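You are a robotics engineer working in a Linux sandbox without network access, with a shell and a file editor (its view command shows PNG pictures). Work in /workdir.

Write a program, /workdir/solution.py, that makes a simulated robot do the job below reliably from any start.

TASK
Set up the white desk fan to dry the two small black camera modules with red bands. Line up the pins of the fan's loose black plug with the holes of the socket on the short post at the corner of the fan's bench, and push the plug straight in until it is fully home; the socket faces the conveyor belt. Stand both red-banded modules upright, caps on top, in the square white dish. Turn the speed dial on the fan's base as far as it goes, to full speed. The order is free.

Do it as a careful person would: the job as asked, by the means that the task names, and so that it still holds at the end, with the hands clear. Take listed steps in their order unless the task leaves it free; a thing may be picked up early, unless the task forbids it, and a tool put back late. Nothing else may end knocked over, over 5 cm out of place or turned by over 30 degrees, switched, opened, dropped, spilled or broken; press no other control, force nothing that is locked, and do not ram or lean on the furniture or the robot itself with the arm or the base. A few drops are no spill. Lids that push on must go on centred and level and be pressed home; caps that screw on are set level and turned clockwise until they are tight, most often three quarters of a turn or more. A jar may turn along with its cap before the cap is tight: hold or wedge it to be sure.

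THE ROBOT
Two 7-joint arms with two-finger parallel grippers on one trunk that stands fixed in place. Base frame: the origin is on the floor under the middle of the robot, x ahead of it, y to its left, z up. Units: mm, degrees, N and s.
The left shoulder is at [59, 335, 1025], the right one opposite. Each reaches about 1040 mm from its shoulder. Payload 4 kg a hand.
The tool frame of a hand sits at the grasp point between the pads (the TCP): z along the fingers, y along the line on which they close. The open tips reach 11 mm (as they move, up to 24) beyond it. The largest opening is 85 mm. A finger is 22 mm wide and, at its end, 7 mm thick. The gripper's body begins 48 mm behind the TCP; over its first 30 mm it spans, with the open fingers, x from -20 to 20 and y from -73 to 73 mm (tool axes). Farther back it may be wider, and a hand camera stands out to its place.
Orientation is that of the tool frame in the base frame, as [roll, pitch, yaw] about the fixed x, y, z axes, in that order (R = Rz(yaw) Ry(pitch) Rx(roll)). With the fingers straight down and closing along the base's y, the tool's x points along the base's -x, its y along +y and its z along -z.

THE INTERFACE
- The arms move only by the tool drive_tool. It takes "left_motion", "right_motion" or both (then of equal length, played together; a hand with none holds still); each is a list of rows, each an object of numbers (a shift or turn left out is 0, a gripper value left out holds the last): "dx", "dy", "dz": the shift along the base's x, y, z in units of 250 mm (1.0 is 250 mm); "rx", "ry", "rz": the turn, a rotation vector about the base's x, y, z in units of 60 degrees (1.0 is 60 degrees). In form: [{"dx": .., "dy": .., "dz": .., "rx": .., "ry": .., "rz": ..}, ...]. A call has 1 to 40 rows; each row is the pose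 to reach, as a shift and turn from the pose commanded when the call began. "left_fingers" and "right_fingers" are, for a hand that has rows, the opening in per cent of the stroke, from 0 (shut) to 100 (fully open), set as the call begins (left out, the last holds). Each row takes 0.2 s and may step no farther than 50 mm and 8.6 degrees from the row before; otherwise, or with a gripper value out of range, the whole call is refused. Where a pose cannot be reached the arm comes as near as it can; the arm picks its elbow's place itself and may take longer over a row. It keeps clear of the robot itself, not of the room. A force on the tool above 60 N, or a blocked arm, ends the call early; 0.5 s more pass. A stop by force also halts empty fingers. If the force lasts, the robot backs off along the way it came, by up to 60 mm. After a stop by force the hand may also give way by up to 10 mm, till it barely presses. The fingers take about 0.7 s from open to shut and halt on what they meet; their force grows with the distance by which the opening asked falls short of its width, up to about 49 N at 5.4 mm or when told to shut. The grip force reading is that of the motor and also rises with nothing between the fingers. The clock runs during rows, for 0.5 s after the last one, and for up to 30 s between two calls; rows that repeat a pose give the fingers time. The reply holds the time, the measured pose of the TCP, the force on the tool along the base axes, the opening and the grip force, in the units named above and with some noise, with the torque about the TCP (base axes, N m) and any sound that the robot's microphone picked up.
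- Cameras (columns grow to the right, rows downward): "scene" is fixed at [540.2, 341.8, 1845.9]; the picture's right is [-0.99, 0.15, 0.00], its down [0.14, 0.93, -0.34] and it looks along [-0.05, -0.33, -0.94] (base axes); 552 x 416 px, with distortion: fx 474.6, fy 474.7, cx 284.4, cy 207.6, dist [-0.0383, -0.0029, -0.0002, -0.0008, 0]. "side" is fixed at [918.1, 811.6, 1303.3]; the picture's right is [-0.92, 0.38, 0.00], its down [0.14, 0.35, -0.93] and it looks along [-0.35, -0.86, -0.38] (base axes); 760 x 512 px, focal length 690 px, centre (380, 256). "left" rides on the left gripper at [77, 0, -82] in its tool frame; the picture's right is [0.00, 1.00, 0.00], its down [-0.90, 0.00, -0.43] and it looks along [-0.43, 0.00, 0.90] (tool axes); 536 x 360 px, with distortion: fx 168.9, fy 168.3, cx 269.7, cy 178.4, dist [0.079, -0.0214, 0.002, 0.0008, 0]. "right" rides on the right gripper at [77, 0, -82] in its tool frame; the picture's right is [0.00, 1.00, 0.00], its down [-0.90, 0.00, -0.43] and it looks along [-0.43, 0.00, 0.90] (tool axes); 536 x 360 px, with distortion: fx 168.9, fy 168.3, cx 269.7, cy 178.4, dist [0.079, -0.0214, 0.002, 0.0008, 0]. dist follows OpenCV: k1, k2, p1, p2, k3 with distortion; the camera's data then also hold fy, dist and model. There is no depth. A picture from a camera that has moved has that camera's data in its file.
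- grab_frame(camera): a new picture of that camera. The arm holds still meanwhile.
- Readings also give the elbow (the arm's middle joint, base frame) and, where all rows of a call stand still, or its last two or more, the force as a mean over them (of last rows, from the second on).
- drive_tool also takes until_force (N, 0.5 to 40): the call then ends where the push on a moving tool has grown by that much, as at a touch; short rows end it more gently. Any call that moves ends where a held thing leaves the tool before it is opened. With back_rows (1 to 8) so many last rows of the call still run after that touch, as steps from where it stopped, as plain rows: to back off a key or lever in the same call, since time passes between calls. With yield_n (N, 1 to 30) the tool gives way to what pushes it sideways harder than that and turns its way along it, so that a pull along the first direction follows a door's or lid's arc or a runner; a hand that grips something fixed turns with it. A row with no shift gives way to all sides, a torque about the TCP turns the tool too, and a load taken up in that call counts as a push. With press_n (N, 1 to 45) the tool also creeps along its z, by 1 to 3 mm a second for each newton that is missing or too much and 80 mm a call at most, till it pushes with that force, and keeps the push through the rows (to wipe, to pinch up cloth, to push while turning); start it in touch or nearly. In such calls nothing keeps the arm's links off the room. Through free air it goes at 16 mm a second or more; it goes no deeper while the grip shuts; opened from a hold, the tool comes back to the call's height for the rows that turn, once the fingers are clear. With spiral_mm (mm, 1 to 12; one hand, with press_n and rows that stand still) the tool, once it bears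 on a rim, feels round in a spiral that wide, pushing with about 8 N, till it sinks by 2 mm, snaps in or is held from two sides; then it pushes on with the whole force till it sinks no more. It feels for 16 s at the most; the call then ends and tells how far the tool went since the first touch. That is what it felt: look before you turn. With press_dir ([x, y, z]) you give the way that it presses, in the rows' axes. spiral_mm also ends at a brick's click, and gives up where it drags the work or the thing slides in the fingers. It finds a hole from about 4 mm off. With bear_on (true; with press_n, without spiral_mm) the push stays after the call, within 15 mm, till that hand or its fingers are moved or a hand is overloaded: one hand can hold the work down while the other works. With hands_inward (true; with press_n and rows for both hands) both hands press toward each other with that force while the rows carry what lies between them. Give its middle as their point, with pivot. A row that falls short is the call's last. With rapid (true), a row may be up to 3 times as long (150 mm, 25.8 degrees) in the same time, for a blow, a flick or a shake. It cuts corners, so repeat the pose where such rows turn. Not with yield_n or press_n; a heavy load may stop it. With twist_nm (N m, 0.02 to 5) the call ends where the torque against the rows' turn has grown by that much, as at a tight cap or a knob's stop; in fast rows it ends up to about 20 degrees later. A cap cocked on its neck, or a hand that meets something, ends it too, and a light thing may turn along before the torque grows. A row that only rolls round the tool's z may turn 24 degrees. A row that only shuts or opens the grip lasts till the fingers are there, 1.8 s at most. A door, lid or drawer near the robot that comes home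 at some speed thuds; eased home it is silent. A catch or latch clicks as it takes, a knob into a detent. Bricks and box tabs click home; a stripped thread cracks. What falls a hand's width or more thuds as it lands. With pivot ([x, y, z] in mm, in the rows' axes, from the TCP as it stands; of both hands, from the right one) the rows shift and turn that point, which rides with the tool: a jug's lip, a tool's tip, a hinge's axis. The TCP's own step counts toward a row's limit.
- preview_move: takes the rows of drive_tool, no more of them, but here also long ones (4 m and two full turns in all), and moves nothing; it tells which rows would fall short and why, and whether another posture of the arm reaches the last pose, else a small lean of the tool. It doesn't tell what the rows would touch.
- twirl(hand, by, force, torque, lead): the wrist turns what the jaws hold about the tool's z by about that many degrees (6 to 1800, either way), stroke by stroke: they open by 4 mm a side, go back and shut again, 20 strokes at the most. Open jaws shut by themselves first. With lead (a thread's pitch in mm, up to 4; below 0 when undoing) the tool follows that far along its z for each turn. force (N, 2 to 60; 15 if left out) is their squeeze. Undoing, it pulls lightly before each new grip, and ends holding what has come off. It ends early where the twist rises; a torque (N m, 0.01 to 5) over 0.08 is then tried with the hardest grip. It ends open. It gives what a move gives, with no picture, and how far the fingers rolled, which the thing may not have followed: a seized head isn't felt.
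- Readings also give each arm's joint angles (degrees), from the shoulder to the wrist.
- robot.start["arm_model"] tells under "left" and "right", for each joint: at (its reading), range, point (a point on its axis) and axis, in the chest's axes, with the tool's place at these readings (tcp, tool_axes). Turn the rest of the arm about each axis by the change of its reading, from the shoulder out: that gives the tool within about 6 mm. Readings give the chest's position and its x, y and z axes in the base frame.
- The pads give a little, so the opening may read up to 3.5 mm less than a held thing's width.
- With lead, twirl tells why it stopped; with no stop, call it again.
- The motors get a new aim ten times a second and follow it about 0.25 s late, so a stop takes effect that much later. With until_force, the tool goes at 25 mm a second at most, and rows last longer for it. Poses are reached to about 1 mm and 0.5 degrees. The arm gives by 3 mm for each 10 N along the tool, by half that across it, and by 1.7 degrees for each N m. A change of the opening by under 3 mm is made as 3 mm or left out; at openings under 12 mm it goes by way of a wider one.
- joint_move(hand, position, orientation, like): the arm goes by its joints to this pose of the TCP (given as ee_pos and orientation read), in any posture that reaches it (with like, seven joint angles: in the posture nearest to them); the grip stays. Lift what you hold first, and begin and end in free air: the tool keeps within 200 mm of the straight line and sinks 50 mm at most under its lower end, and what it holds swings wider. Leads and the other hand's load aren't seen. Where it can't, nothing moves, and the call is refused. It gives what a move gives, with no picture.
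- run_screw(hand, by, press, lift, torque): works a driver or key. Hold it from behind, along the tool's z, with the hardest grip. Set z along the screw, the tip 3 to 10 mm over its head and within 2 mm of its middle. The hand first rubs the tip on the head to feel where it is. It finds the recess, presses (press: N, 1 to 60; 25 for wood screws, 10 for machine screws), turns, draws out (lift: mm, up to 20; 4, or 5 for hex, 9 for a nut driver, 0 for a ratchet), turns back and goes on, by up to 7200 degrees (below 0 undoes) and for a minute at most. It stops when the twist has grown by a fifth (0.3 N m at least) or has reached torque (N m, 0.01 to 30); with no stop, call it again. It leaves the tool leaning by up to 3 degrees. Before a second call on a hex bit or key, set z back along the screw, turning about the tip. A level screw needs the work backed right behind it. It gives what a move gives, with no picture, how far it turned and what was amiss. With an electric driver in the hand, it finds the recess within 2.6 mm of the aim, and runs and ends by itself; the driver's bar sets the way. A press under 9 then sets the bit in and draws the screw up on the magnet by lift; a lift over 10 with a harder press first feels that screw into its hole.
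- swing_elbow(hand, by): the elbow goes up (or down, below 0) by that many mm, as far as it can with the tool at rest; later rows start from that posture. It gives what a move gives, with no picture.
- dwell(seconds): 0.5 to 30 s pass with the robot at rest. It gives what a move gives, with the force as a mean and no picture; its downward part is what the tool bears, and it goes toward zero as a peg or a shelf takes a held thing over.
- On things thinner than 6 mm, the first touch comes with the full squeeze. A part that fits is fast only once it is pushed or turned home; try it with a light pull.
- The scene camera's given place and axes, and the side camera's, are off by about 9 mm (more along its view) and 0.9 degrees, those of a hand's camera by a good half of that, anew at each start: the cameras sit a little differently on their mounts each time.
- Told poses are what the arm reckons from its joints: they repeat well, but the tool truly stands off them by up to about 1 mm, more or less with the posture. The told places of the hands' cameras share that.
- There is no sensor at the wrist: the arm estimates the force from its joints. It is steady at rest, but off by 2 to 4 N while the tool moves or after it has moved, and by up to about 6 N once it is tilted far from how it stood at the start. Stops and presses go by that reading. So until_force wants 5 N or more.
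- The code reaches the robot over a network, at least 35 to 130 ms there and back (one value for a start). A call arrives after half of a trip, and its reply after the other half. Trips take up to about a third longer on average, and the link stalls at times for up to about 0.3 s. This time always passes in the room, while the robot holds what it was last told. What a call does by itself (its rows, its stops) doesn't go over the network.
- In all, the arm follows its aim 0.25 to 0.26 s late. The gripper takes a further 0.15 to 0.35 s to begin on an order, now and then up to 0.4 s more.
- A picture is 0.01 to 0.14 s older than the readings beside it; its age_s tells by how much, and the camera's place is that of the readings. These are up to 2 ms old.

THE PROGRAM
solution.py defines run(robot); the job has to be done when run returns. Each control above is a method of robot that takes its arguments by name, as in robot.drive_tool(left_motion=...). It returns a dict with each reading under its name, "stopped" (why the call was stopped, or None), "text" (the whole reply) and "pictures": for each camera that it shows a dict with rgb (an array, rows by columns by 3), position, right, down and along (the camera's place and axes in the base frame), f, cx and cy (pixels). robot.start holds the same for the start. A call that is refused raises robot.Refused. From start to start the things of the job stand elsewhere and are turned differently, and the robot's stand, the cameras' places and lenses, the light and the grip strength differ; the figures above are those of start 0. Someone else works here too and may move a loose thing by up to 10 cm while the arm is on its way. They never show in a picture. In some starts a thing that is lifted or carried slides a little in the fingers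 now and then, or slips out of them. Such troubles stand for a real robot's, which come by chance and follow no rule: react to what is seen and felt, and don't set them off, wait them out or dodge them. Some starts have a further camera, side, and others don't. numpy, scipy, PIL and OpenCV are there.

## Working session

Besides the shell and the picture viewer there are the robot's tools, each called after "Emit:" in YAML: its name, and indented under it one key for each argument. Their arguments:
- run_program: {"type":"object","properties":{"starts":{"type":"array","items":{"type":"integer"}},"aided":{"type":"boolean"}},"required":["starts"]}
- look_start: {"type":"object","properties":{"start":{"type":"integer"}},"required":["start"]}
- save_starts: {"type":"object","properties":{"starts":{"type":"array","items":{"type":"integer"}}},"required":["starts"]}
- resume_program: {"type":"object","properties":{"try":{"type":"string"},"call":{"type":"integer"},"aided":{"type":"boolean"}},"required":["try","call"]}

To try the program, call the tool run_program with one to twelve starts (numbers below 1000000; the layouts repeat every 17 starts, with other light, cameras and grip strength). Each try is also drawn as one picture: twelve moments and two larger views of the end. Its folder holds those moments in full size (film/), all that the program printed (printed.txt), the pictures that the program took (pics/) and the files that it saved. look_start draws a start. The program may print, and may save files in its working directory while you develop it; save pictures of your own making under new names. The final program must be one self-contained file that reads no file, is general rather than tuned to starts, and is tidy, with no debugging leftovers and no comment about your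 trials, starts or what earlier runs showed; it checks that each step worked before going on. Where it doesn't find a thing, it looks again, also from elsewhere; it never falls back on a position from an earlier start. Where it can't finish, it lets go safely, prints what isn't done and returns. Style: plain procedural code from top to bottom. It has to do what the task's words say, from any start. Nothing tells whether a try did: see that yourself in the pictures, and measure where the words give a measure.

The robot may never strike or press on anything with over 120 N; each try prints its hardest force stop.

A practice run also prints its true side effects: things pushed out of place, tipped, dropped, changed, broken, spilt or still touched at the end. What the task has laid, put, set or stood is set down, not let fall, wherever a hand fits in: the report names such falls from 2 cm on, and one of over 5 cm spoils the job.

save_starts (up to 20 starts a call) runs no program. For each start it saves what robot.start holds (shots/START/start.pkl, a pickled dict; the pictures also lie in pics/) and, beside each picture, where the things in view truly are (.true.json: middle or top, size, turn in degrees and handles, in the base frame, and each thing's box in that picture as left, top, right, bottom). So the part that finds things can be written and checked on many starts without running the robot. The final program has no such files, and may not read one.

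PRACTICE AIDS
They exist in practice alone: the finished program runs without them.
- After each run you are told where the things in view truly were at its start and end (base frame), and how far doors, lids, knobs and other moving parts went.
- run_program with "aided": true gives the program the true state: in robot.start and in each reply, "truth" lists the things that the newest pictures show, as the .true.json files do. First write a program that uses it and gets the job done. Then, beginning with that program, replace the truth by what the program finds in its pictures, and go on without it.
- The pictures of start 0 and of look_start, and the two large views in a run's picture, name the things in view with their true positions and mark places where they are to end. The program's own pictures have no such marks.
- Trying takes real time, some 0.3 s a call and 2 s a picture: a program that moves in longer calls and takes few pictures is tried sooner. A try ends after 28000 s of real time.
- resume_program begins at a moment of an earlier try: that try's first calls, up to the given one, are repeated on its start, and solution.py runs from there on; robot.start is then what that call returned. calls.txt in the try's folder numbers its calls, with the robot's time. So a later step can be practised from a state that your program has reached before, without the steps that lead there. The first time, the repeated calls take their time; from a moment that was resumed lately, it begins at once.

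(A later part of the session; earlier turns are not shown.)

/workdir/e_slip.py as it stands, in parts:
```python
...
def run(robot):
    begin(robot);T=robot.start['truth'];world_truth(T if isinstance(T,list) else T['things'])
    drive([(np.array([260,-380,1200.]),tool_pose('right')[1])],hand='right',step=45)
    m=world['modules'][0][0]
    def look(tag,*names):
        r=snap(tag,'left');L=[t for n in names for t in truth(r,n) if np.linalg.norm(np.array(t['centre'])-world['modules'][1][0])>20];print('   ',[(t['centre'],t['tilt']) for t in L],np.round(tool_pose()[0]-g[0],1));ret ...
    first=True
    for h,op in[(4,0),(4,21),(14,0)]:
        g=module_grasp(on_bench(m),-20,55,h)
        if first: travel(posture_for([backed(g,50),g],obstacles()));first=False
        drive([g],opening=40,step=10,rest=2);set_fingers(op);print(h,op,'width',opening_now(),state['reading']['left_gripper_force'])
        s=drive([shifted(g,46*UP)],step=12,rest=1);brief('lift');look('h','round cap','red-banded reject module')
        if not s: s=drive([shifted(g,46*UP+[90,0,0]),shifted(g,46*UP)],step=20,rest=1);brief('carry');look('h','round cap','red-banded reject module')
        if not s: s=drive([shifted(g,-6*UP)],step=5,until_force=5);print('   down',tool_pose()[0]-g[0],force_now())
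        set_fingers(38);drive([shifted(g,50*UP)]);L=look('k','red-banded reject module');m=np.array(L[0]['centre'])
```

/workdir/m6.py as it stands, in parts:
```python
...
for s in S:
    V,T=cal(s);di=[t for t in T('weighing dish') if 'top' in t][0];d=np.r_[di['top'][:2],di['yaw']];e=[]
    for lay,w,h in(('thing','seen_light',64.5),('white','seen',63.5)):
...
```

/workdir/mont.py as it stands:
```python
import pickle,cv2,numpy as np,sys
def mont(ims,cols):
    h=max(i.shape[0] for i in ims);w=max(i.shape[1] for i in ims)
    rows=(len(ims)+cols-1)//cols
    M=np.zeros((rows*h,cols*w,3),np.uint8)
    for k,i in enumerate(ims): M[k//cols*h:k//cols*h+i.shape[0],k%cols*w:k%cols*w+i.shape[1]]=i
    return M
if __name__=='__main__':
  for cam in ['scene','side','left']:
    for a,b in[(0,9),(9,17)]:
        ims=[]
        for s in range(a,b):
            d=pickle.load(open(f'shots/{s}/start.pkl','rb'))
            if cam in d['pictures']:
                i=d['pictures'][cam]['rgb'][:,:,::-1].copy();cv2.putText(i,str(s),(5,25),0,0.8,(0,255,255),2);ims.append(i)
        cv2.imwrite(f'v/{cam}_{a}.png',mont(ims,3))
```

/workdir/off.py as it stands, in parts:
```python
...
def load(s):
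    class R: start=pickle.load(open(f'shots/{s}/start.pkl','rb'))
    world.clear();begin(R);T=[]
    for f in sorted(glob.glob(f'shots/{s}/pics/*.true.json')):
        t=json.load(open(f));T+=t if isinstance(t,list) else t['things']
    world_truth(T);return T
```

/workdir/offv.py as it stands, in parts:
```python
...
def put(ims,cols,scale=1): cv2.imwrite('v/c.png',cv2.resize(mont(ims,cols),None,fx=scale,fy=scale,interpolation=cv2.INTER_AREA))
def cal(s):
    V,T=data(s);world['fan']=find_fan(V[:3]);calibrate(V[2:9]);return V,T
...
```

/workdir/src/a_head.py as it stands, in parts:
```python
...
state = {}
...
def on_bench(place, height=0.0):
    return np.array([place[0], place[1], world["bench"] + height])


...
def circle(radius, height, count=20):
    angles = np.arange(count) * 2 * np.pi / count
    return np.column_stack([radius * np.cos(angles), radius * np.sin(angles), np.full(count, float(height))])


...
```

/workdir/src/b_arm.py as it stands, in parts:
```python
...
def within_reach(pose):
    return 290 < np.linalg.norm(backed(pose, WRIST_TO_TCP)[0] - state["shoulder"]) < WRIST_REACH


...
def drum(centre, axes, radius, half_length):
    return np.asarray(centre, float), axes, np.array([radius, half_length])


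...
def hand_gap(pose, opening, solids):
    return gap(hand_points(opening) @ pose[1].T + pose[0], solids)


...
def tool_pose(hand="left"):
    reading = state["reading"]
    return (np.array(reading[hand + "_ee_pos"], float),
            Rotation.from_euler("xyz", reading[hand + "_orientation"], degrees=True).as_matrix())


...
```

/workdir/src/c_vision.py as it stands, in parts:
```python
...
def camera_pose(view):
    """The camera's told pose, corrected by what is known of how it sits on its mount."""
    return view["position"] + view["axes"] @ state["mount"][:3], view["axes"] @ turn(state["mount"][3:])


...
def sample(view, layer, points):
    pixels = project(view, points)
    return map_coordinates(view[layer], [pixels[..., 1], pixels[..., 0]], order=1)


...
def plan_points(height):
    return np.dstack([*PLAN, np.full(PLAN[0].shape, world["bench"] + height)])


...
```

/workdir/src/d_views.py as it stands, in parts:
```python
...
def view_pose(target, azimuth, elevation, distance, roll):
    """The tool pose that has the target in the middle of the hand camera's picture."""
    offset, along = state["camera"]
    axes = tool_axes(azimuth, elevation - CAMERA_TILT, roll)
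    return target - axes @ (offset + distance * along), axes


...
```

```bash
cd /workdir && sed -n '/^def run/,$p' runs/005_start0/solution.py; cut -c1-230 runs/005_start0/printed.txt | tail -27
```

```text
def run(robot):
    begin(robot);world0()
    drive([(np.array([260,-380,1200.]),tool_pose('right')[1])],hand='right',step=45)
    # plug
    alpha=25
    m,P=world['plug']
    G=np.diag([1,-1,-1.])@turn([0,0,-90])
    G=np.column_stack([[0,1,0],[1,0,0],[0,0,-1.]])
    G=turn([-alpha,0,0])@G
    tipc=np.array([0,-3,-12+2+11*np.sin(np.radians(alpha))])
    o=tipc-G[:,2]*23.4
    grasp=(m+P@o,P@G)
    h,Sx=world['socket']
    home=(h+Sx@(o+[0,0,12]),Sx@G)
    pre=shifted(home,Sx[:,2]*(19+12))
    lift=shifted(grasp,50*UP)
    az0=azimuth_of(grasp[1][:,0])%360;az0+=360*(az0<120)
    mid=[(lift[0]+(shifted(pre,Sx[:,2]*40+UP*15)[0]-lift[0])*k,turn((225-az0)*k*UP)@lift[1]) for k in(.33,.66,1)]
    way=[backed(grasp,50),grasp,lift]+mid+[pre,home]
    sol=obstacles(skip=('plug',))
    q=posture_for(way,sol);print(q,way_gap(way,50,sol))
    travel(q);brief('above');print(np.round(joint_angles()-q,1))
    drive([grasp],opening=52,step=10,rest=2);brief('at');snap('g0')
    set_fingers(0);brief('shut');snap('g1');snap('g1s','side')
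    drive([lift],step=10);brief('lift')
    for k,p in enumerate(mid): drive([p]);brief('mid');snap('c%d'%k,'side')
    drive([pre],step=10,rest=3);brief('pre');snap('i0');r=snap('i0s','scene');print(truth(r,'desk fan plug'))
    drive([shifted(home,Sx[:,2]*21)],step=5,rest=3);brief('pre');snap('i1')
    for d in(18,15,12,9,6,3,1,-1,-3,-5,-8):
        s=drive([shifted(home,Sx[:,2]*d)],step=3,rest=3);brief('in %d'%d)
        if s or force_now()@Sx[:,2]>45:break
    snap('i2');r=snap('i2s','scene');print(truth(r,'desk fan plug'))
    drive([home],rest=2);brief()
    set_fingers(55);drive([backed(tool_pose(),50)]);brief('out');snap('i3')
    drive([(home[0]+Sx[:,2]*70+UP*70,tool_axes(225,70))]);snap('i4');snap('i4s','side')
[  6.63836424  41.93425926 -28.98345283  88.2567294   21.95773132
  56.59281562 -48.87201202] 4.033528097163449
above 14.0 [519.9, 121.3, 856.0] F [0.8, 0.2, -0.4] M [0.15, 0.15, 0.02] w 85.1 0.1 q [8, 41, -26, 88, 20, 56, -47] 
[ 1.6 -0.5  2.6 -0.1 -2.1 -0.4  1.7]
at 16.1 [519.3, 121.7, 806.2] F [0.7, -0.6, -1.7] M [0.21, 0.18, 0.0] w 52.5 0.1 q [9, 45, -24, 91, 22, 49, -48] 
shut 18.4 [519.5, 121.7, 805.9] F [1.0, -1.4, -1.6] M [0.34, 0.21, 0.07] w 35.9 47.7 q [9, 45, -24, 91, 22, 49, -48] 
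lift 20.2 [519.1, 122.0, 856.1] F [1.4, 0.2, -3.0] M [0.0, 0.21, -0.13] w 35.9 48.1 q [8, 41, -27, 89, 20, 56, -48] 
mid 22.4 [502.3, 117.3, 859.4] F [3.7, -2.9, -2.7] M [-0.04, 0.07, 0.1] w 35.9 48.4 q [3, 43, -39, 91, 30, 58, -11] 
mid 24.7 [484.8, 114.4, 863.1] F [4.3, -3.3, -1.5] M [-0.1, 0.17, 0.15] w 35.9 48.7 q [-3, 45, -51, 94, 40, 61, 26] 
mid 27.4 [464.2, 112.1, 866.7] F [3.6, -2.5, -3.5] M [0.03, 0.41, -0.03] w 36.3 48.7 q [-7, 48, -62, 98, 49, 65, 64] 
pre 31.1 [438.3, 84.2, 851.3] F [2.5, 0.8, -1.9] M [-0.03, 0.12, 0.21] w 35.9 47.9 q [-25, 89, -78, 76, 20, 81, 98] 
[{'name': 'desk fan plug', 'centre': [420.0, 66.0, 843.0], 'size': [36.0, 40.0, 43.0], 'yaw': 135.0, 'tilt': 88, 'foot_top_z': [822.0, 864.0]}]
pre 33.1 [431.0, 76.0, 853.0] F [3.5, 1.1, -2.9] M [-0.03, 0.23, 0.23] w 35.9 47.8 q [-25, 89, -78, 77, 20, 80, 98] 
in 18 34.8 [428.7, 74.8, 851.6] F [3.7, 1.2, -2.3] M [-0.01, 0.28, 0.19] w 35.9 48.0 q [-25, 89, -78, 78, 20, 79, 98] 
in 15 36.3 [428.7, 74.7, 851.8] F [7.2, 5.6, -1.7] M [0.01, 0.28, 0.11] w 35.9 48.6 q [-25, 89, -78, 78, 20, 79, 98] 
in 12 38.1 [425.1, 70.6, 853.8] F [7.1, 7.1, 2.6] M [-0.14, 0.24, 0.31] w 35.9 48.3 q [-25, 89, -78, 78, 19, 78, 98] 
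in 9 39.7 [421.7, 67.7, 853.7] F [7.0, 9.4, 7.2] M [-0.25, 0.28, 0.13] w 35.9 48.6 q [-25, 89, -78, 79, 19, 77, 97] 
in 6 41.3 [420.5, 66.3, 853.6] F [7.7, 9.3, 8.4] M [-0.25, 0.41, 0.06] w 35.9 48.5 q [-25, 89, -78, 79, 19, 77, 97] 
in 3 42.9 [420.4, 66.3, 853.5] F [10.7, 15.4, 12.2] M [-0.38, 0.53, 0.0] w 35.9 48.2 q [-25, 89, -78, 79, 19, 77, 97] 
in 1 44.7 [419.1, 64.9, 853.5] F [14.0, 21.3, 15.5] M [-0.66, 0.58, 0.06] w 35.9 48.1 q [-25, 88, -78, 80, 19, 76, 97] 
in -1 46.5 [418.7, 64.2, 852.8] F [17.8, 27.6, 17.4] M [-0.53, 0.56, -0.09] w 35.9 48.6 q [-25, 88, -78, 80, 20, 76, 97] 
in -3 48.3 [415.0, 61.1, 852.6] F [21.5, 31.9, 19.2] M [-0.28, 0.54, 0.01] w 35.9 48.3 q [-24, 88, -77, 81, 20, 75, 96]  heard: snap
in -5 49.9 [415.0, 61.0, 852.7] F [24.4, 37.1, 21.6] M [-0.09, 0.44, -0.21] w 35.9 48.3 q [-24, 88, -77, 81, 20, 75, 96] 
in -8 51.3 [414.9, 60.9, 852.8] F [3.0, 4.2, -1.8] M [-0.08, 0.18, 0.2] w 35.9 48.0 q [-24, 88, -77, 81, 20, 75, 97] stopped in row 5 (left hand): the force on the tool passed its limit at 60 N (the readings are from after the  st
[{'name': 'desk fan plug', 'centre': [397.0, 43.0, 845.0], 'size': [36.0, 40.0, 43.0], 'yaw': 135.0, 'tilt': 90, 'foot_top_z': [825.0, 865.0]}]
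 52.7 [415.0, 61.0, 852.5] F [-0.4, 3.0, -1.0] M [0.19, -0.29, 0.62] w 35.9 48.2 q [-24, 88, -77, 81, 19, 75, 97]  stops so far: 1, the hardest at 60 N
out 55.7 [447.4, 93.0, 873.5] F [-0.6, 1.1, -0.4] M [0.04, 0.12, 0.23] w 54.8 0.1 q [-25, 87, -78, 73, 18, 84, 99]  stops so far: 1, the hardest at 60 N
```

```bash
cd /workdir && cat > m16.py <<'E'
exec(open('offv.py').read())
V,T=cal(17);state['mount']=np.zeros(6);v0=V[2];p,R=[None]*2
st,LOG=pickle.load(open('runs/012_start17/log.pkl','rb'));state['reading']=LOG[2][2];p,R=tool_pose();rel=R.T@v0['axes'];off=(v0['position']-p)@R
ims=[]
for stage in ([((640,140),-95,55,400),((560,120),-25,68,360),((700,170),-55,62,340)],
  [((620,200),-95,58,360),((470,180),-25,72,340),((620,260),-55,68,340)],
  [((540,170),-120,62,330),((440,330),-45,75,330),((740,100),-35,62,300)],
  [((680,120),-80,55,320),((560,330),-10,72,330),((420,200),-85,78,330)]):
    C=[]
    for spot,az,el,d in stage:
        p,R=view_pose(on_bench(spot),az,el,d,0);v=dict(v0,position=p+R@off,axes=R@rel);C.append(sample(v,'seen',plan_points(12)));print(v['position'],within_reach((p,R)),hand_gap((p,R),85,[drum([660,-90,960],np.eye(3),160,200)]).round())
    im=(np.dstack(C)*255).astype(np.uint8).copy()
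    for s in range(17):
        TT=[t for f in glob.glob(f'shots/{s}/pics/*.true.json') for t in json.load(open(f))['things']]
        for t in TT:
            if t['name'] in('desk fan plug','red-banded reject module','weighing dish') and 'centre' in t: cv2.circle(im,(int((t['centre'][0]-200)/3),int((t['centre'][1]+450)/3)),2,(128,128,128),-1)
    ims.append(im[::-1])
put(ims,4)
E
python m16.py
```

```text
Traceback (most recent call last):
  File "/workdir/m16.py", line 11, in <module>
    p,R=view_pose(on_bench(spot),az,el,d,0);v=dict(v0,position=p+R@off,axes=R@rel);C.append(sample(v,'seen',plan_points(12)));print(v['position'],within_reach((p,R)),hand_gap((p,R),85,[drum([660,-90,960],np.eye(3),160,200)]).round())
                                                                                                                                                                      ^^^^^^^^^^^^^^^^^^^^^^^^^^^^^^^^^^^^^^^^^^^^^^^^^^^^^^^^^^^^^^^^
AttributeError: 'float' object has no attribute 'round'
```

View /workdir/v/c.png

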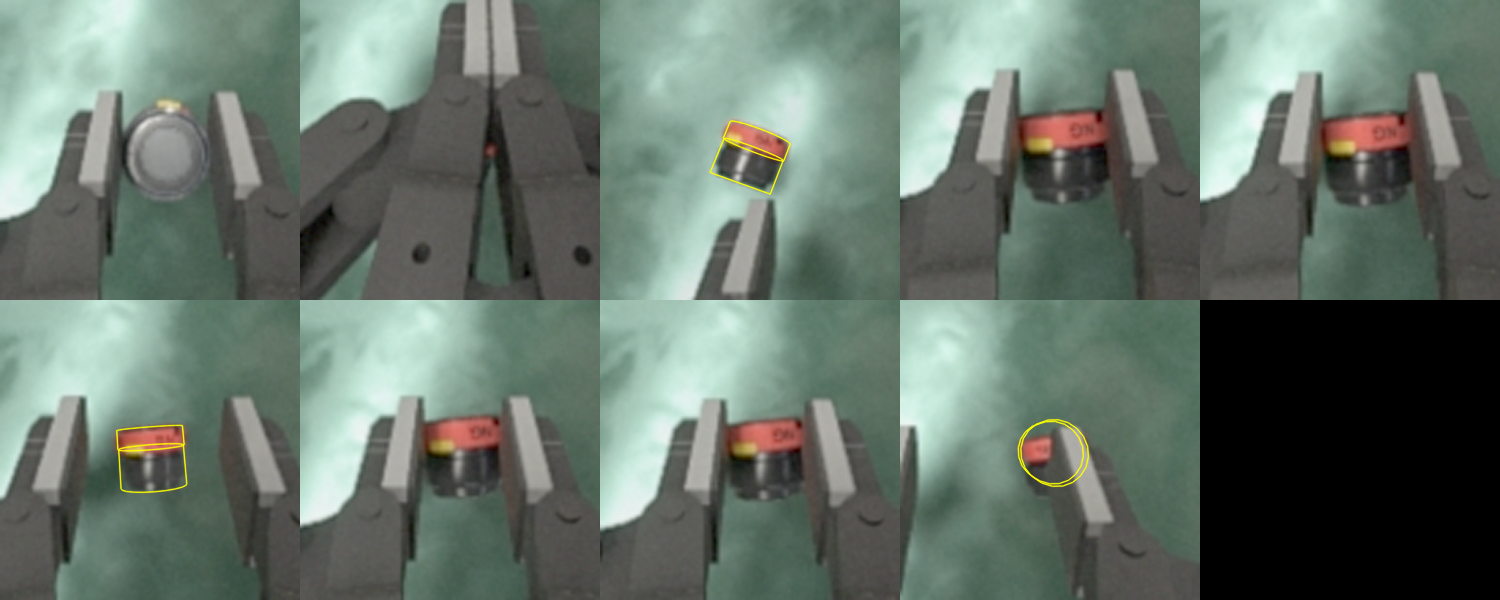

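```bash
cd /workdir && sed -i 's/,160,200)\]).round())/,160,200)]))/' m16.py && python m16.py
```

```text
[ 659.5  368.4 1088.3] True 60.0
[ 437.8  176.5 1094.4] False 60.0
[ 608.2  300.3 1060.9] True 60.0
[ 636.1  389.8 1066. ] True 60.0
[ 374.8  223.9 1084. ] False 60.0
[ 546.7  363.8 1075.9] True 60.0
[ 616.9  304.2 1052. ] True 60.0
[ 379.5  389.9 1079.4] True 60.0
[ 624.6  180.2 1025.6] True 52.54291467747771
[ 647.7  300.4 1022.8] True 60.0
[ 459.7  347.2 1074.5] False 60.0
[ 413.6  268.1 1083.4] True 60.0
```

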